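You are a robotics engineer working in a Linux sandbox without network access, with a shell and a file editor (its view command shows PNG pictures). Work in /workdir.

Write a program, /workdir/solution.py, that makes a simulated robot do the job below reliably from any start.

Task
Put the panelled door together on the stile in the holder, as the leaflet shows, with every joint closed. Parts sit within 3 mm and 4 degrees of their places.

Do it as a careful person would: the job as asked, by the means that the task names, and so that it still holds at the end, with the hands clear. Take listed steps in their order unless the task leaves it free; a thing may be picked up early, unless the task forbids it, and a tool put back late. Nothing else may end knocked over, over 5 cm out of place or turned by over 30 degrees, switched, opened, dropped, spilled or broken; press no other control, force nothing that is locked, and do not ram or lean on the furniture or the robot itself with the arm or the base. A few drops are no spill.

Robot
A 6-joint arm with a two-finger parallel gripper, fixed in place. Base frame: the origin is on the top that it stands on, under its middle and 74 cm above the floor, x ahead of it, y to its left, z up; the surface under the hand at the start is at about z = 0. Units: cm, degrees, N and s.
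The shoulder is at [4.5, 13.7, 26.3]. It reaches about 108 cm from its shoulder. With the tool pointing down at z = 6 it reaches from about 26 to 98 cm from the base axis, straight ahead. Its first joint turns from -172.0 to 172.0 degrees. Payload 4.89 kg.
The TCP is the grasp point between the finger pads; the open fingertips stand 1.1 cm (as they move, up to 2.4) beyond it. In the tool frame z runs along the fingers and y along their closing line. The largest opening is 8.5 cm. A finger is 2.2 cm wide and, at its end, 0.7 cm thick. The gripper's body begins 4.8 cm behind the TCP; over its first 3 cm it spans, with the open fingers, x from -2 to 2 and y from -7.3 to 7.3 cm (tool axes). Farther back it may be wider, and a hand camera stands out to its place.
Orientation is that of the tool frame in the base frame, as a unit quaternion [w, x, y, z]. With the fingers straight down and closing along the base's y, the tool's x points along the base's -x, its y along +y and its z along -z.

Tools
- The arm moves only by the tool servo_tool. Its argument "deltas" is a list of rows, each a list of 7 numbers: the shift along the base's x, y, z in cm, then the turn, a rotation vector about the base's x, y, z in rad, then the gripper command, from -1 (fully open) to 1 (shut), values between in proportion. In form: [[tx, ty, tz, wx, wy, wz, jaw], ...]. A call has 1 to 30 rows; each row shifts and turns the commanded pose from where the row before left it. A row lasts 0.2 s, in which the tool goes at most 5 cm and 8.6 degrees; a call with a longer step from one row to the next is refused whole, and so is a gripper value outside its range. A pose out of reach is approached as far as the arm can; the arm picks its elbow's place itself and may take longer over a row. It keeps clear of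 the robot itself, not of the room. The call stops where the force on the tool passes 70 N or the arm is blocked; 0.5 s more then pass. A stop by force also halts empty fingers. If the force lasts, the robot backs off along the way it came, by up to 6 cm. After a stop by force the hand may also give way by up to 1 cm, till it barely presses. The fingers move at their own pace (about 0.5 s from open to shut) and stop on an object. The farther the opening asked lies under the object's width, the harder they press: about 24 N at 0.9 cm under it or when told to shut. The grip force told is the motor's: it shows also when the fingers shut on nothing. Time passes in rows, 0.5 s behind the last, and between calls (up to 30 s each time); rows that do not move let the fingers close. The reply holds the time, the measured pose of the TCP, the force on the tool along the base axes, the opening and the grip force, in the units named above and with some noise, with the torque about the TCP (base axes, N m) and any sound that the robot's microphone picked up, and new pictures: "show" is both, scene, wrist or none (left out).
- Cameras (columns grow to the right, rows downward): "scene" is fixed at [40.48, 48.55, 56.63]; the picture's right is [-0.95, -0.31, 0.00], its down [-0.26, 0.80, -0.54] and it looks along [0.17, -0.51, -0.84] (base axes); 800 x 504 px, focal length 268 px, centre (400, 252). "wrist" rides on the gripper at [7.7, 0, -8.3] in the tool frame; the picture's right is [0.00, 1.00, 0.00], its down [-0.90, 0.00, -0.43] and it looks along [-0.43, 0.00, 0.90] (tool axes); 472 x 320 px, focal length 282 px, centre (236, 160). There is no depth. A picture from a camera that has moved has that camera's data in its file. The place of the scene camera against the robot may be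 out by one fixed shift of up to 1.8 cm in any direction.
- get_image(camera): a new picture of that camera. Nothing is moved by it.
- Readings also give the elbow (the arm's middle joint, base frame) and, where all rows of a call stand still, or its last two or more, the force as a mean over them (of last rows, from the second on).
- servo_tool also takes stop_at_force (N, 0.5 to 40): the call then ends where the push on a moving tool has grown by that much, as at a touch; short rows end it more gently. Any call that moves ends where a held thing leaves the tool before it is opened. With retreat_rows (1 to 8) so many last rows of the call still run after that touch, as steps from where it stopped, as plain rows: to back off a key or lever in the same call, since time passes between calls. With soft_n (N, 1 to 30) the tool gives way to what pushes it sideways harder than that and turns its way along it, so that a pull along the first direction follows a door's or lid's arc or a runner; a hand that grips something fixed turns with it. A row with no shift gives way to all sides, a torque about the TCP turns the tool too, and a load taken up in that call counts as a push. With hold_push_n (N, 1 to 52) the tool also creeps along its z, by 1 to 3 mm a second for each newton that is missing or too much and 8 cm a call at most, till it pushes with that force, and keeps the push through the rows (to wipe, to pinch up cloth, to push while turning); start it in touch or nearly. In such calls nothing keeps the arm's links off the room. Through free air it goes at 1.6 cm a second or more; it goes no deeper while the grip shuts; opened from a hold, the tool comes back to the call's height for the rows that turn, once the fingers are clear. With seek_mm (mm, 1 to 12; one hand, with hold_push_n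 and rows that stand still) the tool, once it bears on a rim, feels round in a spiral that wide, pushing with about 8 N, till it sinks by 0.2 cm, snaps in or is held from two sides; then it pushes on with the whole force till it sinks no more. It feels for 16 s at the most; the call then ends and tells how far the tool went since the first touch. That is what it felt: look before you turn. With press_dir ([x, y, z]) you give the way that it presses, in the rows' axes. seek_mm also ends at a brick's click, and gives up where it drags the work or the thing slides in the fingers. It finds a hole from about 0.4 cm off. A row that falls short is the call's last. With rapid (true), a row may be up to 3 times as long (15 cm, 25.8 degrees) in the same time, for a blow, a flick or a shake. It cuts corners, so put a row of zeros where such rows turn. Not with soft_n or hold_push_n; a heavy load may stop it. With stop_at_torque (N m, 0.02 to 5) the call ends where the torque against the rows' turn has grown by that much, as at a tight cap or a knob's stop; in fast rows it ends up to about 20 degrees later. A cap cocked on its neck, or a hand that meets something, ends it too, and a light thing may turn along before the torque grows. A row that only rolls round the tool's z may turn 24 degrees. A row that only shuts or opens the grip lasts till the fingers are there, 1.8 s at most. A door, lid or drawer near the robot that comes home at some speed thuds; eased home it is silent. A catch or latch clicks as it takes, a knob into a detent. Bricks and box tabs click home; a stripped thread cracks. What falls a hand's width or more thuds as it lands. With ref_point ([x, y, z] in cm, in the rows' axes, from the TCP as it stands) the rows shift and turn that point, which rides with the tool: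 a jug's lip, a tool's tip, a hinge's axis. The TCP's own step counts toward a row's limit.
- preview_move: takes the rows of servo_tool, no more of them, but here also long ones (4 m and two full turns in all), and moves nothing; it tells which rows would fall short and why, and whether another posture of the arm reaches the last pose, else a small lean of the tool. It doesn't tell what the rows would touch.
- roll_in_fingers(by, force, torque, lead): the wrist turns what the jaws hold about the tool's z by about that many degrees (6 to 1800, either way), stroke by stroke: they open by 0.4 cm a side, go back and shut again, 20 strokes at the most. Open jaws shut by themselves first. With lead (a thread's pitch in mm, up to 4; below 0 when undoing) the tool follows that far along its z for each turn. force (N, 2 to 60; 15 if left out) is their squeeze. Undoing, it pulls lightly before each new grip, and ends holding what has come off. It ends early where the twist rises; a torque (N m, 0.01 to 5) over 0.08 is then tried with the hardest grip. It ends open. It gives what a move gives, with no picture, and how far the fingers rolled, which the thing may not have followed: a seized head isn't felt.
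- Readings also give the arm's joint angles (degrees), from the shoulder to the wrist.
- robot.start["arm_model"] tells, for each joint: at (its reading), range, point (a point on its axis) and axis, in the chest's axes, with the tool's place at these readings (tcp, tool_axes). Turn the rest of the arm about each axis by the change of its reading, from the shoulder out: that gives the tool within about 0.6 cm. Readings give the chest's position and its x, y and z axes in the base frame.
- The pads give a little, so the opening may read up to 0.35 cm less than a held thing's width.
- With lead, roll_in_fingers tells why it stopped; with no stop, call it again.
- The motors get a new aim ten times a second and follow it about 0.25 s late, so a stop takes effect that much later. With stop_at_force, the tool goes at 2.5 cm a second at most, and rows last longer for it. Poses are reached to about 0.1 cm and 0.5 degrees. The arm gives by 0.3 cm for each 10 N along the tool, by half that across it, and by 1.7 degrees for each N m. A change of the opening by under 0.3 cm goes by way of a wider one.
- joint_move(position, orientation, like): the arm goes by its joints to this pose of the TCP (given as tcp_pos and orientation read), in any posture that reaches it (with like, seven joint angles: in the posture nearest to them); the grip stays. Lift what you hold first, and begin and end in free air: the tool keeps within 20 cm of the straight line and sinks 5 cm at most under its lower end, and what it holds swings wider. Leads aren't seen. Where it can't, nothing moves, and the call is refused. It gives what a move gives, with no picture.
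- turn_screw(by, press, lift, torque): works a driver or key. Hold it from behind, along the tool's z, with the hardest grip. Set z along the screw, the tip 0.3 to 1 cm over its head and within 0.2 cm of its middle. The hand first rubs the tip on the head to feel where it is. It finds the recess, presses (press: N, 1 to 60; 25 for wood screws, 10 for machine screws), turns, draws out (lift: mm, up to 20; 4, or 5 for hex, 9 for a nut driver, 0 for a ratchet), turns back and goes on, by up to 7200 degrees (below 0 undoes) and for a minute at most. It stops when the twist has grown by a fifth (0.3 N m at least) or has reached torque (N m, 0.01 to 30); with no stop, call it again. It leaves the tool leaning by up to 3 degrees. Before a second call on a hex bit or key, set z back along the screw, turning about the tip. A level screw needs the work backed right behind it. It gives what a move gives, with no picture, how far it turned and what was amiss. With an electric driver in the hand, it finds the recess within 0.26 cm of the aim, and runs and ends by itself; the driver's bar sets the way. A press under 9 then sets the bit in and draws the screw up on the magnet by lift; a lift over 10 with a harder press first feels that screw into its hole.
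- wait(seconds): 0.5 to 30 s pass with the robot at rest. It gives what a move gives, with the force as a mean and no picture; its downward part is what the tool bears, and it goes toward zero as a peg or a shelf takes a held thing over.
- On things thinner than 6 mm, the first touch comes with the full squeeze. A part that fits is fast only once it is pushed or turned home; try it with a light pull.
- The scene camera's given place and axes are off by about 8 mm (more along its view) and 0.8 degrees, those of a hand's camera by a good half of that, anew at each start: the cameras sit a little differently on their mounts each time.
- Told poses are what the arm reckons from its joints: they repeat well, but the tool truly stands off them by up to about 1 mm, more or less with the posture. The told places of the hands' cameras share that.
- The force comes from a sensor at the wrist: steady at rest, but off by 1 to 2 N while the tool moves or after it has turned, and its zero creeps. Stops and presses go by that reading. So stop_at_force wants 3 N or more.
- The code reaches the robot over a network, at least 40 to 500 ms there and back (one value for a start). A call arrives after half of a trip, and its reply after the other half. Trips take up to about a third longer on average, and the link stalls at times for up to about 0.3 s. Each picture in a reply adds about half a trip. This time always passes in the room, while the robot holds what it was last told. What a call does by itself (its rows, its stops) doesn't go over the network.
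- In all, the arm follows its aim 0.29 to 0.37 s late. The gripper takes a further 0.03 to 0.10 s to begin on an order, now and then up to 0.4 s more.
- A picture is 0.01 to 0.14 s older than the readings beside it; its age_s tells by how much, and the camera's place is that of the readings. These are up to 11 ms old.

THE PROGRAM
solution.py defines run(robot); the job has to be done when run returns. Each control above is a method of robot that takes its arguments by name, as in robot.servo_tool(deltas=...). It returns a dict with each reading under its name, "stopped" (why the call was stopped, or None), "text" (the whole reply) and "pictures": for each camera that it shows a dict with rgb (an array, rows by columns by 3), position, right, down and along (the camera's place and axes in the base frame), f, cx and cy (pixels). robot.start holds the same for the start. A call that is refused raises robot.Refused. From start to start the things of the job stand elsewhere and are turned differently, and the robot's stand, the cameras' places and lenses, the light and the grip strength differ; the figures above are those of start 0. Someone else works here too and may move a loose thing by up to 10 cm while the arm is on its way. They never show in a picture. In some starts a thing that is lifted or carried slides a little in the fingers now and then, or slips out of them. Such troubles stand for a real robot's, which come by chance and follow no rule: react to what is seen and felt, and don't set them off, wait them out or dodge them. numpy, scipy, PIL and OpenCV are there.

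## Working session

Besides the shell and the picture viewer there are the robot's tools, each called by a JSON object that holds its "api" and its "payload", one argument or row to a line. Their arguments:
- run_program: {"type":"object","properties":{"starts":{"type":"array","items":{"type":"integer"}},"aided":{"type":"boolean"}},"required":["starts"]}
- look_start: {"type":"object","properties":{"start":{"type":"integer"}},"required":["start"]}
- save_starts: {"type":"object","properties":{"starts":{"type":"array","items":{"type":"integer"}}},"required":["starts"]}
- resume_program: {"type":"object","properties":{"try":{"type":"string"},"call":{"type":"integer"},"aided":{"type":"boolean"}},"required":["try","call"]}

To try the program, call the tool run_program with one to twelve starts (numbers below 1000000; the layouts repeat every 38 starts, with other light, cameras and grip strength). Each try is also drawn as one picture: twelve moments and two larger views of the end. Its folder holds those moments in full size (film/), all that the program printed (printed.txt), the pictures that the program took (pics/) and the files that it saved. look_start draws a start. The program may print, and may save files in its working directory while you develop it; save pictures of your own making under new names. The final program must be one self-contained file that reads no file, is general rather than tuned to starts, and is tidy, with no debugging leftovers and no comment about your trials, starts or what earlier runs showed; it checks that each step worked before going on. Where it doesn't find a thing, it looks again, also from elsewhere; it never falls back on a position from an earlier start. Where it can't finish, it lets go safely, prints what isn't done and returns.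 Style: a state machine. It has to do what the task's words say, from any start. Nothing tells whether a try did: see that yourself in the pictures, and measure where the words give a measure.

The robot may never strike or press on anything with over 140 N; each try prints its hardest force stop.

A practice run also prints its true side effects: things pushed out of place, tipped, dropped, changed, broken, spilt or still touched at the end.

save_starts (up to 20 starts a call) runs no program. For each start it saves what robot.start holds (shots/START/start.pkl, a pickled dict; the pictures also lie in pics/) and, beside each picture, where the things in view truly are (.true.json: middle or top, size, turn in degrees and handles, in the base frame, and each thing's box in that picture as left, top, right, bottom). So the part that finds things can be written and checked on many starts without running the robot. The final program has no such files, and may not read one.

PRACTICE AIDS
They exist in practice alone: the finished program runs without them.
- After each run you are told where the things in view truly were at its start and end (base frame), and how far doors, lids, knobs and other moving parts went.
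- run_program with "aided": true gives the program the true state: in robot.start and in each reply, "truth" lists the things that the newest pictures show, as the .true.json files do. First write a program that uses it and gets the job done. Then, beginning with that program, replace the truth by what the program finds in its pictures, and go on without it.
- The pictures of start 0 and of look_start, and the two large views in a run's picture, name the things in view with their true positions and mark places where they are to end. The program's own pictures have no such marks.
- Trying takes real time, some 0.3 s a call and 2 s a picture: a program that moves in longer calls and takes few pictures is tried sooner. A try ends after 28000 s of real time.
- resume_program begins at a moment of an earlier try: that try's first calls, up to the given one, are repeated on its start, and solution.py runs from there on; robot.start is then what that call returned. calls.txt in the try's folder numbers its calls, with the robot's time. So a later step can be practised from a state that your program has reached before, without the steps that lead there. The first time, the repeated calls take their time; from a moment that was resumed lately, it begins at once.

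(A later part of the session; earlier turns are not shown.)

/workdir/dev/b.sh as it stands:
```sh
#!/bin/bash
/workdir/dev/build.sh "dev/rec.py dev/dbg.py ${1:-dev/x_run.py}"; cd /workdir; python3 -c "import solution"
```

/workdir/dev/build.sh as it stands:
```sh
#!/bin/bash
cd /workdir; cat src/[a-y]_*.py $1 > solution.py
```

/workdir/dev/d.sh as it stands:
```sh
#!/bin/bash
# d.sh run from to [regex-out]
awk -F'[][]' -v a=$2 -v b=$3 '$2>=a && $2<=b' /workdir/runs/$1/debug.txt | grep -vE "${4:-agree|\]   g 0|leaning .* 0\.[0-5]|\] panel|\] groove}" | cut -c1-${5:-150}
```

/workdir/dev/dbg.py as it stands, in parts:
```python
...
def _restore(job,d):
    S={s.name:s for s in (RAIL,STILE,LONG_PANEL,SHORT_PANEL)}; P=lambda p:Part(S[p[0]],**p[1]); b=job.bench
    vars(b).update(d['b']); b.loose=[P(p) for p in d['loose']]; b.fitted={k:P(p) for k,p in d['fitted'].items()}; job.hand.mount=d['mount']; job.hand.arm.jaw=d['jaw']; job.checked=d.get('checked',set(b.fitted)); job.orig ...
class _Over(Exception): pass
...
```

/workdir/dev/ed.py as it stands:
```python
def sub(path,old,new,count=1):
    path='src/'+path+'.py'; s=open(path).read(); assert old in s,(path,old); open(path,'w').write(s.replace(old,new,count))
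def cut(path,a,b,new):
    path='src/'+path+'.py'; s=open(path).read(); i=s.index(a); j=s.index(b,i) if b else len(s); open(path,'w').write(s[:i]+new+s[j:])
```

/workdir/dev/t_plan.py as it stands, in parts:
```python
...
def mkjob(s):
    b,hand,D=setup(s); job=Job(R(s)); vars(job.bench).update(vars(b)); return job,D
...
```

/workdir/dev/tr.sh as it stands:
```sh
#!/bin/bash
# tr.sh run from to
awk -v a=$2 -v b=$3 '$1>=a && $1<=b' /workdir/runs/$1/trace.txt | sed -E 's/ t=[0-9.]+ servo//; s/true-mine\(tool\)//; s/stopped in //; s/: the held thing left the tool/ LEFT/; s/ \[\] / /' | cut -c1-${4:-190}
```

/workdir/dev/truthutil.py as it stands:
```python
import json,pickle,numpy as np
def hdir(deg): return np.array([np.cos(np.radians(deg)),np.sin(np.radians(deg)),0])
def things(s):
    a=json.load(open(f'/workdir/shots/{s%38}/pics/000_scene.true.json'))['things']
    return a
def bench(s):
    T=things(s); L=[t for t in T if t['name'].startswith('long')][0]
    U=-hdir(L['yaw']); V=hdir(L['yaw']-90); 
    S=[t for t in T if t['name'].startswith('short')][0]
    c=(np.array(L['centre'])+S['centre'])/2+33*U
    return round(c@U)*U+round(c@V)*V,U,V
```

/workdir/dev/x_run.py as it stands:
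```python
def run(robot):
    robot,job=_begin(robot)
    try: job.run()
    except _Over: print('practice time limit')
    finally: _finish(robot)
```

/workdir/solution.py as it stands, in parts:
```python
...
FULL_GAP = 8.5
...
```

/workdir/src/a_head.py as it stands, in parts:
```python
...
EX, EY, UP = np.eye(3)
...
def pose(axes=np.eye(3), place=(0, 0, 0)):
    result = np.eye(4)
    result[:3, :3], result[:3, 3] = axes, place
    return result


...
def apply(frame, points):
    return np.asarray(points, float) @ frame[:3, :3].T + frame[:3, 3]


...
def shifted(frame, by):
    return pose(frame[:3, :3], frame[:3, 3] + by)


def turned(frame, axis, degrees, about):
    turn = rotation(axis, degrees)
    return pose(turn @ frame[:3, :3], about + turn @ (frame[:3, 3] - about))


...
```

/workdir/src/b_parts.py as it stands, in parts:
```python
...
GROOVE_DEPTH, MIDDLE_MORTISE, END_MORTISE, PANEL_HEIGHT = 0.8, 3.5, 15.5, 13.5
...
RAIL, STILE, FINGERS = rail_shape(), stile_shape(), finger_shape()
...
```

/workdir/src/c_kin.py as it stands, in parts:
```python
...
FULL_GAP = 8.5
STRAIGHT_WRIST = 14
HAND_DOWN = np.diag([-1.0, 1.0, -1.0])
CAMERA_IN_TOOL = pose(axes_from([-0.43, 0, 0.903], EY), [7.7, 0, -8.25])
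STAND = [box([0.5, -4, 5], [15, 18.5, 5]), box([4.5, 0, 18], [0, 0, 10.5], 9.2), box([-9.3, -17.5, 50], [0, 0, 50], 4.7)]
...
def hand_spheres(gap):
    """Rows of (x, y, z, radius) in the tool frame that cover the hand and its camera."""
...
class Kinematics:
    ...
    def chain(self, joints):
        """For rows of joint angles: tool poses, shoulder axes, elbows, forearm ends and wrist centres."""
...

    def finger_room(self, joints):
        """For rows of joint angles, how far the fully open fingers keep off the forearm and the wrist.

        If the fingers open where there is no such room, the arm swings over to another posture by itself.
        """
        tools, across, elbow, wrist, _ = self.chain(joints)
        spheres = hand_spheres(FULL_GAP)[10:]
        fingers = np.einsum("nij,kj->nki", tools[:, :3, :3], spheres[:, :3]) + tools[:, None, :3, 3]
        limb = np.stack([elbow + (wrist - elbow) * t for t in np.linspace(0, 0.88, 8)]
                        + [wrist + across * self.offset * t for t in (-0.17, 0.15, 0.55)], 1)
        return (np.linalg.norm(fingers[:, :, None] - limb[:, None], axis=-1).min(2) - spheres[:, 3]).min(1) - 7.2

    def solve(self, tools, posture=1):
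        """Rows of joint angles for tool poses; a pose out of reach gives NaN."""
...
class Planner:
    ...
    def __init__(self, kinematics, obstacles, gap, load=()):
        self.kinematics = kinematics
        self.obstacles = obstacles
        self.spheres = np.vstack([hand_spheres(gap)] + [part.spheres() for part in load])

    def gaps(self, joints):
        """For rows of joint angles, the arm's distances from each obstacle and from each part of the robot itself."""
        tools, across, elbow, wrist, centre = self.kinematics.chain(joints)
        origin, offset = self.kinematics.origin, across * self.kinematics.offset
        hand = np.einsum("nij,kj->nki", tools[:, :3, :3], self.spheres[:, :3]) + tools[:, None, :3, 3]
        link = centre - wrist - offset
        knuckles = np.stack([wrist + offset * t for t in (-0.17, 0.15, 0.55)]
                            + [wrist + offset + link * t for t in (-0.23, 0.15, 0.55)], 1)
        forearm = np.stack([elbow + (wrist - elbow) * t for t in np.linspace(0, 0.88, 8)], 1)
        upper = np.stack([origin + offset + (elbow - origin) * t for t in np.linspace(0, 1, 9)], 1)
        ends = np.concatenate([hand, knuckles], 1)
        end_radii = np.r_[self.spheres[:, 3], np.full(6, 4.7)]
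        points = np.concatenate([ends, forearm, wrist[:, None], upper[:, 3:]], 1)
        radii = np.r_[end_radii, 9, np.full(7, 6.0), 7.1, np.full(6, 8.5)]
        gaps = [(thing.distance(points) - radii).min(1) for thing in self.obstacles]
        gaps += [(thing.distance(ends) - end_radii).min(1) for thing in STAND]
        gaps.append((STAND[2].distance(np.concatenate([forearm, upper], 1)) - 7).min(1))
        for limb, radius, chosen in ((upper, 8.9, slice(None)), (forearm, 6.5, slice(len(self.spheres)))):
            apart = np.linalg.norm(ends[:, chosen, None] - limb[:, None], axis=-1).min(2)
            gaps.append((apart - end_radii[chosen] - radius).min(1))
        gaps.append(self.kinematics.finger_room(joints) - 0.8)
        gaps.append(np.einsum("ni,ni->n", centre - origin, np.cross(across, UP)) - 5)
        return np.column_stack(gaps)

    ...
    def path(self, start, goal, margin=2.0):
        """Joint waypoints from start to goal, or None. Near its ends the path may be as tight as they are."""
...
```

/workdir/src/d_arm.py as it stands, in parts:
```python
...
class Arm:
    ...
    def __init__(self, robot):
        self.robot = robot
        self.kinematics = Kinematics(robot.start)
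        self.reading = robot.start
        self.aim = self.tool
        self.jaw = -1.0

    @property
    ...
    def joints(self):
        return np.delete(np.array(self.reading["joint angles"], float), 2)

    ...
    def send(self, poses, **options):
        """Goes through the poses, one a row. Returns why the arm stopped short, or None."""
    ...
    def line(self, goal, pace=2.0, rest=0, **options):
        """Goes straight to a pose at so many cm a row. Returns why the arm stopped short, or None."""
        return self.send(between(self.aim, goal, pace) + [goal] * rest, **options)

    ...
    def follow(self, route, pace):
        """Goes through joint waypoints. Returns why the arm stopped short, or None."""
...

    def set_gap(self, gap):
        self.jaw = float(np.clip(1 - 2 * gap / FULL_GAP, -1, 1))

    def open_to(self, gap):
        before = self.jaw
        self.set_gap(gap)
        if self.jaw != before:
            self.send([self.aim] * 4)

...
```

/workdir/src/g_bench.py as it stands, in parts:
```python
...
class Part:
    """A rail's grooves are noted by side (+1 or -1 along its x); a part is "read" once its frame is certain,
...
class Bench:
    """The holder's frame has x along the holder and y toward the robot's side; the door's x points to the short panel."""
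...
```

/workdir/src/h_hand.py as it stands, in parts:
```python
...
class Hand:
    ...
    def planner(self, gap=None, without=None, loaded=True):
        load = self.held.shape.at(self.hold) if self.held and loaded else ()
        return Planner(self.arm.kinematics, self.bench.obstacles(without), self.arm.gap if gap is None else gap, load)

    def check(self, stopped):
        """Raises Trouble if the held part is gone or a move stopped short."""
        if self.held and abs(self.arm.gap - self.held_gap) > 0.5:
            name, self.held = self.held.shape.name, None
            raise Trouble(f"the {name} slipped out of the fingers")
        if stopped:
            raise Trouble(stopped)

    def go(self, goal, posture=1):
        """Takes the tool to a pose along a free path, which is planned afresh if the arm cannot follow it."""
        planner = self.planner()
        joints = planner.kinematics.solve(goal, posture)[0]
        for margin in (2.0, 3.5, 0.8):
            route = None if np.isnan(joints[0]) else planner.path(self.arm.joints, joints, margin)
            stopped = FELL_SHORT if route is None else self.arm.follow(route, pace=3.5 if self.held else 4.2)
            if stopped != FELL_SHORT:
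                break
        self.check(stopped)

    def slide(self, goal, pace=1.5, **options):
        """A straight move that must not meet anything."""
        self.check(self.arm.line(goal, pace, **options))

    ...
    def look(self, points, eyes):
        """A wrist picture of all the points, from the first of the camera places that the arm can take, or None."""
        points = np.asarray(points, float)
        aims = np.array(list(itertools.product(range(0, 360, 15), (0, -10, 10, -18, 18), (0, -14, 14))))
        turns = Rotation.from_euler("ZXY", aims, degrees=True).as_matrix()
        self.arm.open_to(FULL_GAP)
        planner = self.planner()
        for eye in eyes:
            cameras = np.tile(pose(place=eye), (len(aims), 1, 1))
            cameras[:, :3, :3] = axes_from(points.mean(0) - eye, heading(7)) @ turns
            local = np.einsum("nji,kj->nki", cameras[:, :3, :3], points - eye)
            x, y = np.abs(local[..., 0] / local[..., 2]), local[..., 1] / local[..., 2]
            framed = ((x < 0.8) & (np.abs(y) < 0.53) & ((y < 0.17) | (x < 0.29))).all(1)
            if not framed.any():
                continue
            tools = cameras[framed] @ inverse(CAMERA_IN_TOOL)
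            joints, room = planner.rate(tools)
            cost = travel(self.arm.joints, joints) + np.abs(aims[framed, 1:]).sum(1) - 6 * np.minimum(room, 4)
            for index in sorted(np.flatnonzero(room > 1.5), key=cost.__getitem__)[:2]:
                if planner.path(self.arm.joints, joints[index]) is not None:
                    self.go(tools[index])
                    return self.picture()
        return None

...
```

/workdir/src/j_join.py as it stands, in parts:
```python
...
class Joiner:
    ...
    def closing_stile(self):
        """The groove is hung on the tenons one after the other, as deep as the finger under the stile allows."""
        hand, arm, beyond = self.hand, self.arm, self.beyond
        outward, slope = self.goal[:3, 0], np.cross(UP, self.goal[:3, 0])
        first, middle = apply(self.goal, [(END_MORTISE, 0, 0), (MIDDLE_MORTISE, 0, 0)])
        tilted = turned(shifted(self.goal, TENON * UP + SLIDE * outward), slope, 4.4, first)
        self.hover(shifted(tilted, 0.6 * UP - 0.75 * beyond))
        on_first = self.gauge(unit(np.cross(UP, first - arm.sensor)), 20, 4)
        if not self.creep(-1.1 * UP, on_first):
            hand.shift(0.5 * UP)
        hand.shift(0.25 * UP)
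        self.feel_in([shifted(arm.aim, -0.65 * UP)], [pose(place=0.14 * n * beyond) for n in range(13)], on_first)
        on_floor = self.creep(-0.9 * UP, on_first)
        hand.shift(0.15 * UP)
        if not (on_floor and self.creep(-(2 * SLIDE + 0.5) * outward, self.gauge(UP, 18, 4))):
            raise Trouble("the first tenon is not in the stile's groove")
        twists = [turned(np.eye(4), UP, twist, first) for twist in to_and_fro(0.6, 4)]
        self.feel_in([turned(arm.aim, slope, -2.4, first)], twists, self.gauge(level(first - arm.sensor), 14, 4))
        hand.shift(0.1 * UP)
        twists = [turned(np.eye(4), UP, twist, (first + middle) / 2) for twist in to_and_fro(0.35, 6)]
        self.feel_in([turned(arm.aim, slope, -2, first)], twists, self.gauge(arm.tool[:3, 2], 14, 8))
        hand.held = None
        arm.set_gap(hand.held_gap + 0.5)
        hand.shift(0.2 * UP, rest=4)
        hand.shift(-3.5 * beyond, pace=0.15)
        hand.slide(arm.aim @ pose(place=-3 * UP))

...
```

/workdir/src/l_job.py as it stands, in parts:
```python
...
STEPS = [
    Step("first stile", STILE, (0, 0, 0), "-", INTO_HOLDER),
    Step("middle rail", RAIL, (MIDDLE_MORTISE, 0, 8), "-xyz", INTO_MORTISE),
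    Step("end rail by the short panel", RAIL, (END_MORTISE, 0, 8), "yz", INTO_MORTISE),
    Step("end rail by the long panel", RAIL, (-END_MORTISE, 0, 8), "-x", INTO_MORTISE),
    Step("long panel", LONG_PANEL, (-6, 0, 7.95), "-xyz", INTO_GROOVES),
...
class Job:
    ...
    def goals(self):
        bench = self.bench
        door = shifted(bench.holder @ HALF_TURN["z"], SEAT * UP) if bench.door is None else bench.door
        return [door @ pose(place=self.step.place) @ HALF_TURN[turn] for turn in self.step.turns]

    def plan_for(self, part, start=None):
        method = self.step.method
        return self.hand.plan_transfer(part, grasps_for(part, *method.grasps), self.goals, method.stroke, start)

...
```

```bash
cd /workdir && python3 - <<'E'
exec(open('dev/ed.py').read())
sub('c_kin','''    def finger_room(self, joints):
        """For rows of joint angles, how far the fully open fingers keep off the forearm and the wrist.

        If the fingers open where there is no such room, the arm swings over to another posture by itself.
        """
''','''    def finger_room(self, joints, gap):
        """For rows of joint angles, how far the fingers keep off the forearm and the wrist."""
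''')
sub('c_kin','hand_spheres(FULL_GAP)[10:]','hand_spheres(gap)[FINGER_SPHERES]')
sub('c_kin','''STRAIGHT_WRIST = 14
''','''STRAIGHT_WRIST = 14
FINGER_SPHERES = slice(10, None)
''')
sub('c_kin','self.kinematics.finger_room(joints) - 0.8','self.kinematics.finger_room(joints, self.gap)')
sub('c_kin','''        self.obstacles = obstacles
''','''        self.obstacles, self.gap = obstacles, gap
''')
E
cat > dev/t_room.py <<'E'
src=open('dev/t_plan.py').read().split("if __name__")[0]; exec(src)
def one(s):
    job,D=mkjob(s); b=job.bench; K=job.hand.arm.kinematics; out=[]
    for st in STEPS:
        if st.name in b.fitted: continue
        job.step=st
        c=[p for p in b.loose if p.shape is st.shape and (st.shape is not RAIL or p.grooves[-1]==(st.name=='middle rail'))]
        if st.shape is STILE: c=sorted(c,key=lambda p:p.lies_flat)[:1]
        if not c: continue
        p,pl=min([(p,job.plan_for(p)) for p in c],key=lambda x:x[1].cost if x[1] else 999); b.loose.remove(p); b.fitted[st.name]=Part(st.shape,job.goals[0])
        if not pl: continue
        T=pl.goal@pl.grasp.pose; w=pl.grasp.width
        if st is STEPS[-1]:
            th=b.holder[:3,1]; be=np.sign(T[:3,2]@th)*th; o=pl.goal[:3,0]; first=apply(pl.goal,(END_MORTISE,0,0))
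            h=shifted(turned(shifted(T,2*UP+2*o),np.cross(UP,o),4.4,first),0.6*UP-0.75*be); e=shifted(T,1.6*UP); r=shifted(e,-3.5*be)
            P=[(h,w),(e,w+.5),(r,w+.5),(r@pose(place=-3*UP),w+.5)]
            out.append([round(K.finger_room(K.solve(t,pl.setting),g)[0].item(),1) for t,g in P]+[K.solve(e,pl.setting)[0,3:].round().tolist()])
        else:
            v=min(K.finger_room(K.solve(t,pl.setting),w+1.2)[0] for t in (T,T@pose(place=-5*UP)))
            if v<1: out.append((st.name[:18],round(v.item(),1)))
    return s,out
import multiprocessing as mp
for r in mp.Pool(2).map(one,range(0,38,2)): print(r)
E
python3 dev/t_room.py
```

```text
(0, [[0.3, 0.2, 1.0, 1.6, [46.0, 155.0, 90.0]]])
(2, [[0.9, 0.7, 1.1, 1.2, [37.0, 151.0, 90.0]]])
(4, [[0.3, 0.2, 1.0, 1.6, [46.0, 155.0, 90.0]]])
(6, [[0.7, 0.7, 1.5, 1.7, [44.0, 153.0, 90.0]]])
(8, [[0.3, 0.2, 1.0, 1.6, [46.0, 155.0, 90.0]]])
(10, [[0.9, 0.7, 1.1, 1.2, [37.0, 151.0, 90.0]]])
(12, [[0.3, 0.2, 1.0, 1.6, [46.0, 155.0, 90.0]]])
(14, [[0.9, 0.7, 1.1, 1.2, [37.0, 151.0, 90.0]]])
(16, [[0.9, 0.7, 1.1, 1.2, [37.0, 151.0, 90.0]]])
(18, [[1.1, 1.2, 2.0, 2.1, [46.0, 151.0, 90.0]]])
(20, [[0.7, 0.7, 1.5, 1.7, [44.0, 153.0, 90.0]]])
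(22, [[0.9, 0.7, 1.1, 1.2, [37.0, 151.0, 90.0]]])
(24, [[1.2, 0.6, 0.9, 1.0, [33.0, 150.0, 90.0]]])
(26, [[0.3, 0.2, 1.0, 1.6, [46.0, 155.0, 90.0]]])
(28, [[1.1, 0.6, 1.0, 1.0, [36.0, 152.0, 90.0]]])
(30, [[0.9, 0.7, 1.1, 1.2, [37.0, 151.0, 90.0]]])
(32, [[4.6, 4.5, 3.2, 2.2, [62.0, -137.0, -90.0]]])
(34, [[4.6, 4.5, 3.2, 2.2, [62.0, -137.0, -90.0]]])
(36, [[13.9, 13.8, 13.4, 13.2, [66.0, 55.0, -90.0]]])
```

```bash
cd /workdir && cat > dev/x_flip.py <<'E'
def run(robot):
    b=Bench(); hand=Hand(robot,b); arm=hand.arm; K=arm.kinematics
    def P(tag,st=None): print(tag,st,arm.joints[3:],round(arm.gap,1),'room',K.finger_room(arm.joints,arm.gap).round(2),[l[-70:] for l in arm.reading['text'].split('\n') if 'reach' in l or 'stop' in l])
    def to(q):
        q=np.array(q,float); r=hand.planner().path(arm.joints,q,0.5); return arm.follow(r or [arm.joints,q],3)
    for q4,q5,q6 in ((61,-147,-90),(46,148,90)):
        q0=np.array([10,-10,90,q4,q5,q6.__float__()]); q1=q0.copy(); q1[4]=168*np.sign(q5); safe=q0.copy(); safe[4]=135*np.sign(q5)
        def push():
            Q=np.linspace(arm.joints,q1,10); return arm.send(list(K.chain(Q)[0][1:]))
        for gap in (0,3,4.5,5.5,7,8.5):
            to(safe); arm.open_to(gap); P('push',push()); P('   again',push())
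        to(safe); arm.open_to(4.5); push(); push(); P('at 4.5')
        P('zero',arm.send([arm.aim]*4))
        for g in (5,5.5,6.5,7.5,8.5):
            arm.open_to(g); P('open')
E
dev/b.sh dev/x_flip.py
```

```text
(no output)
```

{"api": "run_program", "payload": {
  "starts": [121],
  "aided": true
}}

```text
start 121: the program crashed; ended at 85 s after 39 calls; force stops 3, the hardest at 329 N; side effects: none; picture: runs/068_start121/film.png
truly, at the start (base frame, cm): door stile middle [17.2, 37.2, 1.0], turned -105.0 degrees; end rail middle [27.1, 66.1, 1.0], turned -90.0 degrees; end rail middle [23.9, 85.2, 1.0], turned -83.0 degrees; twin-grooved rail middle [29.9, 72.8, 1.0], turned -94.0 degrees; long walnut panel middle [34.5, 9.0, 8.6], turned -90.0 degrees; short walnut panel middle [25.5, 9.0, 8.6], turned -90.0 degrees; door stile middle [39.1, 43.1, 2.0], turned 99.0 degrees
truly, at the end (base frame, cm): door stile middle [17.2, 37.2, 1.0], turned -105.0 degrees; end rail middle [27.1, 66.1, 1.0], turned -90.0 degrees; end rail middle [23.9, 85.2, 1.0], turned -83.0 degrees; twin-grooved rail middle [29.9, 72.8, 1.0], turned -94.0 degrees; long walnut panel middle [34.5, 9.0, 8.6], turned -90.0 degrees; short walnut panel middle [25.5, 9.0, 8.6], turned -90.0 degrees; door stile middle [39.1, 43.1, 2.0], turned 99.0 degrees
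y; short by 1.5 cm and 4.0 degrees)"]
   again the arm does not reach its pose [  61.2 -153.1  -90.2] 7.0 room [0.13] [" the arm would meet the robot's body; short by 0.7 cm and 2.0 degrees)"]
push the arm does not reach its pose [  61.  -151.5  -90.2] 8.5 room [0.13] [" the arm would meet the robot's body; short by 0.7 cm and 2.0 degrees)"]
   again the arm does not reach its pose [  61.1 -151.8  -90.1] 8.5 room [0.05] [" the arm would meet the robot's body; short by 0.7 cm and 2.0 degrees)"]
at 4.5 None [  60.4 -156.1  -89.6] 4.5 room [-0.02] [" the arm would meet the robot's body; short by 0.5 cm and 1.0 degrees)"]
zero None [  60.4 -156.1  -89.6] 4.5 room [-0.02] []
open None [  61.9 -156.3  -90.8] 5.0 room [-0.11] []
open None [  61.9 -156.3  -90.8] 5.5 room [-0.21] []
open None [  61.9 -156.3  -90.8] 6.5 room [-0.44] []
open None [  50.8 -172.3 -116.6] 7.0 room [-1.93] ['stops so far: 1, the hardest at 329 N', 's are from after the stop); the commanded pose is now the measured one']
open None [  -7.8 -163.   -71.9] 2.5 room [-1.5] ['stops so far: 2, the hardest at 329 N', 's are from after the stop); the commanded pose is now the measured one']
Traceback (most recent call last):
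  File "solution.py", line 490, in send
    self.reading = self.robot.servo_tool(deltas=rows, **options)
                   ~~~~~~~~~~~~~~~~~~~~~^^^^^^^^^^^^^^^^^^^^^^^^
Refused: row 1 steps farther than a row can; nothing moved

The above exception was the direct cause of the following exception:

Traceback (most recent call last):
  File "solution.py", line 2380, in run
    to(safe); arm.open_to(gap); P('push',push()); P('   again',push())
                                         ~~~~^^
  File "solution.py", line 2378, in push
    Q=np.linspace(arm.joints,q1,10); return arm.send(list(K.chain(Q)[0][1:]))
                                            ~~~~~~~~^^^^^^^^^^^^^^^^^^^^^^^^^
  File "solution.py", line 492, in send
    raise Trouble(f"a move was refused: {refusal}") from refusal
<run_path>.Trouble: a move was refused: row 1 steps farther than a row can; nothing moved
```

```bash
cd /workdir && head -12 runs/068_start121/printed.txt | sed -E 's/the arm does not reach its pose/FS/; s/the arm would meet.*short/short/' | cut -c1-130; sed -i 's/((61,-147,-90),(46,148,90))/((46,148,90),)/' dev/x_flip.py && dev/b.sh dev/x_flip.py
```

```text
push FS [  61.1 -164.8  -90.1] 0.0 room [-0.83] [" short by 1.4 cm and 3.0 degrees)"]
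   again None [  61.3 -164.8  -90.1] 0.0 room [-0.83] []
push FS [  60.6 -157.9  -89.5] 3.0 room [-0.11] [" short by 0.7 cm and 2.0 degrees)"]
   again FS [  60.6 -158.1  -89.3] 3.0 room [-0.16] [" short by 0.4 cm and 1.0 degrees)"]
push FS [  60.9 -156.2  -89.8] 4.5 room [-0.03] [" short by 1.5 cm and 4.0 degrees)"]
   again FS [  60.9 -156.2  -89.9] 4.5 room [-0.02] [" short by 0.5 cm and 1.0 degrees)"]
push FS [  61.4 -154.8  -90.3] 5.5 room [0.1] [" short by 0.9 cm and 2.0 degrees)"]
   again FS [  61.5 -154.8  -90.3] 5.5 room [0.1] [" short by 0.6 cm and 1.0 degrees)"]
push FS [  61.2 -153.1  -90.2] 7.0 room [0.13] [" short by 1.5 cm and 4.0 degrees)"]
   again FS [  61.2 -153.1  -90.2] 7.0 room [0.13] [" short by 0.7 cm and 2.0 degrees)"]
push FS [  61.  -151.5  -90.2] 8.5 room [0.13] [" short by 0.7 cm and 2.0 degrees)"]
   again FS [  61.1 -151.8  -90.1] 8.5 room [0.05] [" short by 0.7 cm and 2.0 degrees)"]
```

{"api": "run_program", "payload": {
  "starts": [121],
  "aided": true
}}

```text
start 121: the program ran to its end; ended at 73 s after 34 calls; force stops 1, the hardest at 179 N; side effects: none; picture: runs/069_start121/film.png
truly, at the start (base frame, cm): door stile middle [17.2, 37.2, 1.0], turned -105.0 degrees; end rail middle [27.1, 66.1, 1.0], turned -90.0 degrees; end rail middle [23.9, 85.2, 1.0], turned -83.0 degrees; twin-grooved rail middle [29.9, 72.8, 1.0], turned -94.0 degrees; long walnut panel middle [34.5, 9.0, 8.6], turned -90.0 degrees; short walnut panel middle [25.5, 9.0, 8.6], turned -90.0 degrees; door stile middle [39.1, 43.1, 2.0], turned 99.0 degrees
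truly, at the end (base frame, cm): door stile middle [17.2, 37.2, 1.0], turned -105.0 degrees; end rail middle [27.1, 66.1, 1.0], turned -90.0 degrees; end rail middle [23.9, 85.2, 1.0], turned -83.0 degrees; twin-grooved rail middle [29.9, 72.8, 1.0], turned -94.0 degrees; long walnut panel middle [34.5, 9.0, 8.6], turned -90.0 degrees; short walnut panel middle [25.5, 9.0, 8.6], turned -90.0 degrees; door stile middle [39.1, 43.1, 2.0], turned 99.0 degrees
push None [ 45.1 167.6  90.5] 0.0 room [-1.23] []
   again None [ 44.9 167.7  90.6] 0.0 room [-1.25] []
push the arm does not reach its pose [ 46.3 162.3  89.8] 3.0 room [-0.97] [" the arm would meet the robot's body; short by 0.9 cm and 2.0 degrees)"]
   again None [ 46.6 162.3  89.5] 3.0 room [-0.99] []
push the arm does not reach its pose [ 46.7 159.5  89.2] 4.5 room [-0.77] [" the arm would meet the robot's body; short by 1.8 cm and 4.0 degrees)"]
   again the arm does not reach its pose [ 46.9 159.6  89. ] 4.5 room [-0.8] [" the arm would meet the robot's body; short by 0.3 cm and 1.0 degrees)"]
push the arm does not reach its pose [ 46.6 158.1  89.4] 5.5 room [-0.69] [" the arm would meet the robot's body; short by 1.0 cm and 2.0 degrees)"]
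   again the arm does not reach its pose [ 46.7 158.1  89.4] 5.5 room [-0.69] [" the arm would meet the robot's body; short by 0.5 cm and 1.0 degrees)"]
push the arm does not reach its pose [ 45.6 156.1  90.3] 7.0 room [-0.56] [" the arm would meet the robot's body; short by 0.4 cm and 1.0 degrees)"]
   again the arm does not reach its pose [ 45.6 156.1  90.3] 7.0 room [-0.56] [" the arm would meet the robot's body; short by 0.6 cm and 1.0 degrees)"]
push the arm does not reach its pose [ 46.2 154.8  90.1] 8.5 room [-0.67] [" the arm would meet the robot's body; short by 1.0 cm and 2.0 degrees)"]
   again the arm does not reach its pose [ 46.1 154.8  90.1] 8.5 room [-0.67] [" the arm would meet the robot's body; short by 0.7 cm and 1.0 degrees)"]
at 4.5 None [ 46.2 159.5  89.5] 4.5 room [-0.75] [" the arm would meet the robot's body; short by 0.3 cm and 1.0 degrees)"]
zero None [ 46.2 159.5  89.6] 4.5 room [-0.75] []
open None [ 46.2 159.5  89.6] 5.0 room [-0.87] []
open None [ 46.2 159.5  89.6] 5.5 room [-0.98] []
open None [ 46.2 159.5  89.5] 6.5 room [-1.24] []
open None [ 46.5 160.1  90.5] 7.4 room [-1.55] []
open None [ 77.1 172.1 112.8] 7.8 room [-2.38] ['stops so far: 1, the hardest at 179 N', 's are from after the stop); the commanded pose is now the measured one']
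```

```bash
cd /workdir && python3 - <<'E'
exec(open('dev/ed.py').read())
sub('d_arm','''        self.jaw = -1.0
''','''        self.jaw, self.wanted_gap = -1.0, FULL_GAP
''')
sub('d_arm','''    def set_gap(self, gap):
''','''    def set_gap(self, gap):
        """Sets the opening for the next rows. Fingers that open against the forearm make the arm swing over to
        another posture, so close to it they open only as far as there is room, or just enough to let go."""
        self.wanted_gap, least = gap, self.gap + 0.6 * (self.jaw == 1)
        while gap > least and self.kinematics.finger_room(self.joints, gap)[0] < 0:
            gap = max(gap - 0.25, least)
''')
sub('h_hand','''                break
        self.check(stopped)
''','''                break
        self.check(stopped)
        self.arm.open_to(self.arm.wanted_gap)
''')
sub('h_hand','''        self.arm.open_to(FULL_GAP)
        planner = self.planner()
''','''        self.arm.open_to(FULL_GAP)
        planner = self.planner(FULL_GAP)
''')
sub('j_join','hand.slide(arm.aim @ pose(place=-3 * UP))','arm.line(arm.aim @ pose(place=-3 * UP))')
E
sed -i "s/job.hand.arm.jaw=d\['jaw'\];/job.hand.arm.jaw=d['jaw']; job.hand.arm.wanted_gap=(1-d['jaw'])*FULL_GAP\/2;/" dev/dbg.py
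dev/d.sh 067_start129 225 345 '\]   g 0|groove \[|mortise|leaning' 170; dev/tr.sh 067_start129 244 266 200
```

```text
[230] rub 5 off [-0.07,-0.03,0.1] [0.33,0,0.17] true [-0.06,-0.19,0.08] 180
[233] seat 0 off [-0.06,-0.04,0.1] [0.33,0,0.17] true [-0.06,-0.19,0.08] 180
[235] == press end rail by the short panel
[241] press 0 0.02 0.0
[242] == accept end rail by the short panel
[242] == choose end rail by the short panel
[242] == take end rail by the long panel 5.01 1.0 1.0 [0,0.6,-0.8]
[245] look at rail 1.0 [-0.02,-0.1,0,0,0,0.2]
[252] gripped 4.01
[254] == join end rail by the long panel
[258] hover 0 off [-0.57,0.52,3.44] [0.02,-0.18,-0.01] true [-0.57,1.9,2.58] 1
[285] rub 22 off [-0.5,-1.98,2.78] [0.23,-0.4,-0.08] true [-0.46,-0.3,2.08] 5
[286] TROUBLE the rail does not find the groove
[286] == recover end rail by the long panel
[295] TROUBLE the arm does not reach its pose
[295] == recover end rail by the long panel
[297] == survey end rail by the long panel
[307] parts ('long panel', [34.3, 3.9, 8.5]) ('short panel', [25.3, 3.9, 8.5]) ('stile', [17.8, 37.0, 0.9]) ('rail', [27.5, 80.6, 0.9])
[307] == choose end rail by the long panel
[307] == press end rail by the short panel
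[313] press 0 -0.01 0.0
[314] == accept end rail by the short panel
[314] == choose end rail by the short panel
[314] == press middle rail
[319] press 0 0.02 0.0
[320] == accept middle rail
[320] == choose middle rail
[323] look at rail 0.99 [0.02,0.12,0,0,0,-0.0]
[323] == take end rail by the long panel 5.6 1.0 1.0 [0,0.5,-0.87]
[327] look at rail 1.0 [-0.04,-0.1,0,0,0,0.22]
[333] gripped 4.01
[335] == join end rail by the long panel
[339] hover 0 off [-0.63,0.48,3.47] [0.17,0.06,-0.05] true [-0.57,0.4,3.38] 0
244 26 p=[24.18,82.5,9.89] F=[-1.4,0.0,0.4] M=[0.03,-0.09,0.13] g=8.51/0.0  
245 get_image {'camera': 'wrist'}
246 4 p=[24.18,82.49,9.89] F=[-1.7,0.3,-0.2] M=[-0.01,-0.19,0.1] g=5.04/0.1  
247 5 p=[24.25,82.33,4.94] F=[-1.6,0.6,-0.4] M=[-0.08,-0.18,0.05] g=5.04/0.1  
248 2 p=[24.15,82.39,4.93] F=[-1.4,0.3,-0.6] M=[-0.06,-0.2,0.08] g=5.04/0.1  
249 2 p=[24.14,82.38,4.93] F=[-1.2,0.1,-0.4] M=[-0.01,-0.17,0.08] g=5.04/0.0  
250 9 [6] p=[24.12,82.37,2.41] F=[-0.9,0.8,0.6] M=[-0.05,-0.02,-0.03] g=5.04/0.0  
251 4 p=[24.12,82.37,2.4] F=[-0.2,0.9,0.7] M=[-0.05,0.06,-0.09] g=4.12/0.1  
252 4 p=[24.22,82.35,2.41] F=[0.2,0.4,0.5] M=[-0.04,0.09,-0.06] g=4.01/39.5  
253 5 p=[24.16,82.35,4.4] F=[-0.3,1.1,-0.6] M=[-0.1,0.02,-0.1] g=4.01/38.6  =[-0.92,-0.0,0.8] y-114.0 t90 z[0.7,2.7]
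254 4 p=[24.16,82.39,9.92] F=[-0.6,0.9,-0.4] M=[-0.07,-0.01,-0.09] g=4.01/38.3  =[-0.91,0.03,0.83] y-114.0 t90 z[6.2,8.2]
255 25 p=[30.84,51.86,18.68] F=[1.4,-2.8,-0.4] M=[0.28,0.08,-0.3] g=4.01/39.2  =[-0.55,-0.02,1.51] y-90.0 t1 z[6.8,22.8]
256 2 p=[30.87,51.88,17.68] F=[0.1,-2.9,0.1] M=[0.31,-0.11,-0.3] g=4.01/39.2  =[-0.58,-0.0,1.53] y-90.0 t1 z[5.8,21.8]
257 2 p=[30.73,51.82,17.64] F=[0.1,-3.4,-0.1] M=[0.37,-0.09,-0.35] g=4.01/39.1  =[-0.6,-0.07,1.47] y-91.0 t1 z[5.7,21.8]
258 2 p=[30.87,51.88,17.57] F=[0.2,-2.8,-0.4] M=[0.29,-0.04,-0.3] g=4.01/39.1  =[-0.59,0.0,1.52] y-90.0 t1 z[5.7,21.7]
259 18 [3] p=[30.88,51.89,15.42] F=[0.0,0.6,-0.8] M=[-0.07,-0.02,0.05] g=4.01/38.7  =[-0.63,-0.09,1.49] y-90.0 t1 z[3.5,19.6]
260 2 p=[30.87,51.91,17.53] F=[1.4,0.1,-1.2] M=[0.01,0.17,-0.03] g=4.01/38.7  =[-0.62,-0.07,1.49] y-90.0 t1 z[5.7,21.7]
261 1 p=[31.49,51.82,17.51] F=[-0.4,0.5,-0.4] M=[-0.07,-0.08,0.03] g=4.01/39.3  =[-0.5,-0.06,1.51] y-90.0 t1 z[5.6,21.7]
262 18 [3] p=[31.5,51.81,17.07] F=[0.7,0.0,0.2] M=[0.0,0.07,0.01] g=4.01/38.6 ['row 6: force'] =[-0.54,-0.07,1.48] y-90.0 t1 z[5.2,21.2]
263 8 [4,[0,0,-1]] p=[31.57,51.92,17.05] F=[1.1,0.2,3.2] M=[0.07,0.24,-0.04] g=4.01/38.8  =[-0.59,-0.05,1.51] y-90.0 t1 z[5.2,21.2]
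264 8 [4,[0,0,-1]] p=[31.66,51.94,17.04] F=[0.1,-0.2,2.8] M=[0.07,0.2,-0.06] g=4.01/38.8  =[-0.58,-0.03,1.49] y-90.0 t0 z[5.2,21.2]
265 8 [4,[0,0,-1]] p=[31.75,51.93,17.07] F=[0.2,-0.3,2.9] M=[0.0,0.2,-0.04] g=4.01/38.6  =[-0.56,-0.05,1.51] y-90.0 t0 z[5.2,21.2]
266 8 [4,[0,0,-1]] p=[31.81,51.95,17.01] F=[-0.1,-0.1,3.1] M=[0.08,0.19,-0.06] g=4.01/38.9  =[-0.64,-0.02,1.5] y-90.0 t0 z[5.2,21.2]
```

```bash
cd /workdir && for r in 067_start122 066_start108; do n=$(grep "first tenon" runs/$r/debug.txt | grep -oE "[0-9]+" | head -1); dev/d.sh $r $((n-100)) $n '\]   g 0|groove \[|mortise|leaning|look at' 150 | tail -14; done
```

```text
[510]   g 1 5 0.3 -1.8 [-2.16,0.82,3.13] [-0.25,-4.21,0.02]
[511] crept 5 off [-2.16,0.83,3.21] [-0.23,-4.55,0.1] true [-2.12,0.49,3.16] 176
[516]   g 1 3 0.2 -1.4 [-2.15,0.81,3.16] [-0.19,-4.38,0.1]
[521]   g 1 3 0.3 -1.9 [-2.11,0.64,3.14] [-0.31,-4.27,0.1]
[526]   g 1 3 0.3 -1.9 [-2.18,0.5,3.13] [-0.31,-4.27,0.1]
[531]   g 1 3 0.3 -2.2 [-2.13,0.3,3.12] [-0.31,-4.27,0.1]
[536]   g 1 3 0.3 -2.1 [-2.1,0.21,3.12] [-0.31,-4.27,0.1]
[541]   g 1 3 0.5 -2.4 [-2.09,0.11,3.09] [-0.26,-4.09,0.1]
[549] felt in 6 off [-2.12,-0.08,2.74] [-0.23,-4.67,0.18] true [-2.19,-0.43,2.76] 175
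[555]   g 1 5 0.7 -2.4 [-2.12,-0.06,2.27] [-0.19,-4.38,0.1]
[556] crept 5 off [-2.12,-0.06,2.31] [-0.23,-4.67,0.02] true [-2.12,-0.36,2.26] 175
[597] crept 0 off [2.13,-0.03,2.51] [-0.34,-3.81,0.1] true [2.12,-0.37,2.56] 176
[597] TROUBLE the first tenon is not in the stile's groove
[597] == recover closing stile
[575] gripped 4.0
[577] == join closing stile
[581] hover 0 off [-2.22,0.72,3.62] [-0.09,-4.28,0.42] true [-2.32,0.28,3.66] 176
[587]   g 1 5 0.3 -1.7 [-2.19,0.84,3.12] [-0.1,-3.92,0.42]
[588] crept 5 off [-2.2,0.85,3.15] [-0.09,-4.28,0.42] true [-2.32,0.38,3.16] 176
[594]   g 1 4 0.4 -2.3 [-2.28,0.83,3.08] [-0.21,-3.77,0.34]
[599]   g 1 3 0.5 -2.5 [-2.26,0.61,3.11] [-0.17,-4.06,0.42]
[604]   g 1 3 0.3 -1.1 [-2.25,0.5,3.09] [-0.09,-4.28,0.42]
[612] felt in 3 off [-2.2,0.39,2.69] [-0.02,-4.49,0.42] true [-2.32,-0.12,2.66] 175
[618]   g 1 5 1.0 -4.5 [-2.29,0.38,2.26] [-0.24,-4.03,0.38]
[619] crept 5 off [-2.3,0.37,2.27] [-0.02,-4.49,0.42] true [-2.42,-0.12,2.26] 175
[660] crept 0 off [2.25,0.37,2.5] [-0.17,-4.06,0.42] true [2.18,-0.12,2.56] 176
[660] TROUBLE the first tenon is not in the stile's groove
[660] == recover closing stile
```

```bash
cd /workdir && dev/d.sh 067_start122 572 597 'zzz' 60 | awk '{print $1,$4,$5,$6,$7}' | paste - - ; dev/d.sh 066_start108 636 660 'zzz' 60 | awk '{print $1,$4,$5,$6,$7}' | paste - -; dev/tr.sh 067_start122 576 590 150; grep -h -B1 -E "\] crept (1[0-9]|2[0-9]|3[0-9]) " runs/06[67]*/debug.txt | grep "g 1" | awk '$7 ~ /,2\.[0-9]+\]/ {print $4,$5,$6,$7}' | paste - - -
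```

```text
[572] 14 0.1 0.1 [-0.5,-0.1,2.48]	[573] 15 0.0 0.0 [-0.42,-0.08,2.44]
[574] 16 0.1 -0.0 [-0.33,-0.06,2.4]	[575] 17 0.0 0.0 [-0.22,-0.06,2.42]
[576] 18 0.2 -0.2 [-0.12,-0.05,2.41]	[577] 19 -0.1 0.0 [-0.02,-0.05,2.5]
[578] 20 -0.1 0.1 [0.09,-0.03,2.46]	[579] 21 0.3 -0.3 [0.24,-0.07,2.44]
[580] 22 0.4 -0.4 [0.35,-0.08,2.45]	[581] 23 0.4 -0.4 [0.44,-0.05,2.47]
[582] 24 0.3 -0.4 [0.58,-0.08,2.48]	[583] 25 0.2 -0.3 [0.65,-0.05,2.48]
[584] 26 0.1 -0.0 [0.78,-0.06,2.49]	[585] 27 0.0 0.1 [0.88,-0.06,2.49]
[586] 28 0.0 0.1 [1.01,-0.06,2.53]	[587] 29 0.1 0.1 [1.11,-0.04,2.5]
[588] 30 0.0 -0.1 [1.26,-0.07,2.51]	[589] 31 -0.0 -0.1 [1.33,-0.1,2.52]
[590] 32 -0.0 -0.1 [1.41,-0.07,2.54]	[591] 33 -0.1 -0.0 [1.57,-0.08,2.54]
[592] 34 -0.0 -0.0 [1.63,-0.06,2.55]	[593] 35 0.3 -0.1 [1.78,-0.07,2.53]
[594] 36 0.2 -0.0 [1.85,-0.06,2.55]	[595] 37 0.1 0.0 [2.04,-0.04,2.57]
[596] 38 0.4 -0.4 [2.11,-0.02,2.51]	[597] off [2.13,-0.03,2.51] [-0.34,-3.81,0.1] true
[597] first tenon is not	[597] closing stile  
[636] 15 0.0 -0.0 [-0.43,0.38,2.44]	[637] 16 0.2 -0.1 [-0.33,0.37,2.4]
[638] 17 0.0 -0.2 [-0.21,0.36,2.45]	[639] 18 0.2 -0.3 [-0.12,0.37,2.43]
[640] 19 0.1 -0.2 [0.05,0.35,2.44]	[641] 20 0.3 -0.0 [0.15,0.37,2.45]
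[642] 21 0.2 -0.1 [0.26,0.36,2.43]	[643] 22 0.2 -0.2 [0.39,0.34,2.45]
[644] 23 0.1 -0.2 [0.46,0.35,2.45]	[645] 24 0.2 -0.4 [0.61,0.34,2.46]
[646] 25 0.1 -0.2 [0.7,0.31,2.46]	[647] 26 0.2 0.1 [0.86,0.32,2.46]
[648] 27 0.1 -0.1 [0.95,0.32,2.48]	[649] 28 0.0 0.1 [1.09,0.31,2.49]
[650] 29 0.0 0.3 [1.23,0.37,2.51]	[651] 30 -0.0 0.1 [1.32,0.37,2.5]
[652] 31 -0.1 -0.1 [1.47,0.35,2.53]	[653] 32 -0.1 -0.0 [1.53,0.35,2.52]
[654] 33 -0.0 0.2 [1.72,0.33,2.52]	[655] 34 0.0 0.1 [1.8,0.34,2.52]
[656] 35 0.2 -0.4 [1.92,0.32,2.48]	[657] 36 0.1 -0.4 [2.05,0.31,2.48]
[658] 37 -0.0 0.1 [2.17,0.4,2.52]	[659] 38 -0.1 0.1 [2.25,0.37,2.5]
[660] off [2.25,0.37,2.5] [-0.17,-4.06,0.42] true	[660] first tenon is not
[660] closing stile  	
576 4 p=[48.09,15.95,21.8] F=[-1.5,0.7,-0.2] M=[0.05,-0.04,0.1] g=4.0/38.5  =[-0.17,-0.06,0.26] y-131.0 t176 z[18.2,24.9]
577 4 p=[48.16,16.02,21.9] F=[-1.0,0.9,-0.8] M=[0.15,-0.07,0.08] g=4.0/39.1  =[-0.2,0.04,0.24] y-131.0 t175 z[18.2,25.0]
578 4 p=[48.22,16.11,21.86] F=[-0.4,1.2,-1.0] M=[0.1,-0.08,-0.01] g=4.0/38.5  =[-0.13,-0.01,0.32] y-131.0 t175 z[18.2,25.0]
579 4 p=[48.36,16.19,21.83] F=[-1.2,0.7,0.7] M=[0.02,-0.01,0.04] g=4.0/38.9  =[-0.2,-0.02,0.3] y-131.0 t176 z[18.3,24.9]
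580 4 p=[48.44,16.26,21.84] F=[-1.3,0.4,1.1] M=[-0.03,0.0,0.04] g=4.0/39.1  =[-0.22,-0.01,0.28] y-131.0 t176 z[18.3,24.9]
581 4 p=[48.48,16.34,21.84] F=[-1.5,0.5,1.1] M=[-0.04,0.01,0.05] g=4.0/38.9  =[-0.18,0.0,0.25] y-131.0 t176 z[18.3,24.9]
582 4 p=[48.6,16.42,21.85] F=[-1.4,0.3,1.0] M=[-0.09,0.04,0.04] g=4.0/38.8  =[-0.16,0.02,0.23] y-131.0 t176 z[18.3,24.9]
583 4 p=[48.63,16.49,21.85] F=[-1.3,0.3,1.1] M=[-0.07,0.02,0.02] g=4.0/38.4  =[-0.22,0.02,0.31] y-131.0 t176 z[18.3,24.9]
584 4 p=[48.73,16.58,21.86] F=[-0.8,0.4,1.3] M=[-0.06,0.03,-0.04] g=4.0/38.4  =[-0.22,0.03,0.3] y-131.0 t176 z[18.3,24.9]
585 4 p=[48.8,16.65,21.86] F=[-0.8,0.6,1.1] M=[-0.11,0.02,-0.03] g=4.0/38.6  =[-0.16,0.02,0.26] y-131.0 t176 z[18.4,24.9]
586 4 p=[48.88,16.74,21.9] F=[-0.8,0.5,1.5] M=[-0.06,0.04,-0.03] g=4.0/38.7  =[-0.17,0.07,0.25] y-131.0 t176 z[18.4,24.9]
587 4 p=[48.95,16.83,21.87] F=[-1.2,0.5,1.6] M=[-0.05,0.02,0.04] g=4.0/38.4  =[-0.21,0.04,0.25] y-131.0 t176 z[18.4,24.9]
588 4 p=[49.08,16.91,21.88] F=[-1.8,0.2,1.3] M=[-0.04,0.04,0.09] g=4.0/38.5  =[-0.17,0.04,0.32] y-131.0 t176 z[18.4,24.9]
589 4 p=[49.15,16.94,21.89] F=[-1.3,0.2,1.5] M=[-0.04,0.03,0.03] g=4.0/39.4  =[-0.21,-0.04,0.25] y-131.0 t176 z[18.4,24.9]
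590 4 p=[49.18,17.02,21.91] F=[-1.4,0.5,1.3] M=[-0.05,0.05,0.04] g=4.0/39.0  =[-0.17,-0.03,0.33] y-131.0 t176 z[18.4,24.9]
21 -0.0 -1.5 [0.25,-0.2,2.59]	21 0.2 -1.6 [0.27,-0.01,2.56]	19 0.0 -1.3 [0.19,0.2,2.57]
24 0.0 -1.2 [0.48,0.09,2.52]	21 -0.0 -1.1 [0.12,0,2.6]	23 0.0 -1.9 [0.46,-0.14,2.47]
22 0.0 -1.1 [0.26,-0.04,2.63]	24 -0.0 -1.6 [0.39,-0.08,2.68]	21 0.0 -1.1 [0.24,-0.11,2.63]
22 0.1 -1.3 [0.46,-0.1,2.59]	21 -0.1 -1.2 [0.09,0.15,2.47]	21 -0.0 -1.8 [0.3,0.79,2.57]
21 0.0 -1.3 [0.33,0.05,2.26]	19 0.7 -2.8 [-1.83,0.58,2.92]	21 0.0 -2.0 [0.3,0.05,2.49]
23 -0.0 -1.5 [0.39,0.03,2.36]	23 0.1 -1.1 [0.37,-0.12,2.59]	23 -0.0 -1.4 [0.46,0.08,2.5]
22 -0.0 -1.7 [0.24,0.18,2.55]	21 0.0 -1.2 [0.33,-0.09,2.56]	21 0.1 -1.2 [0.22,-0.23,2.67]
21 0.0 -1.5 [0.21,0.74,2.56]	22 0.0 -1.0 [0.42,-0.11,2.4]	
```

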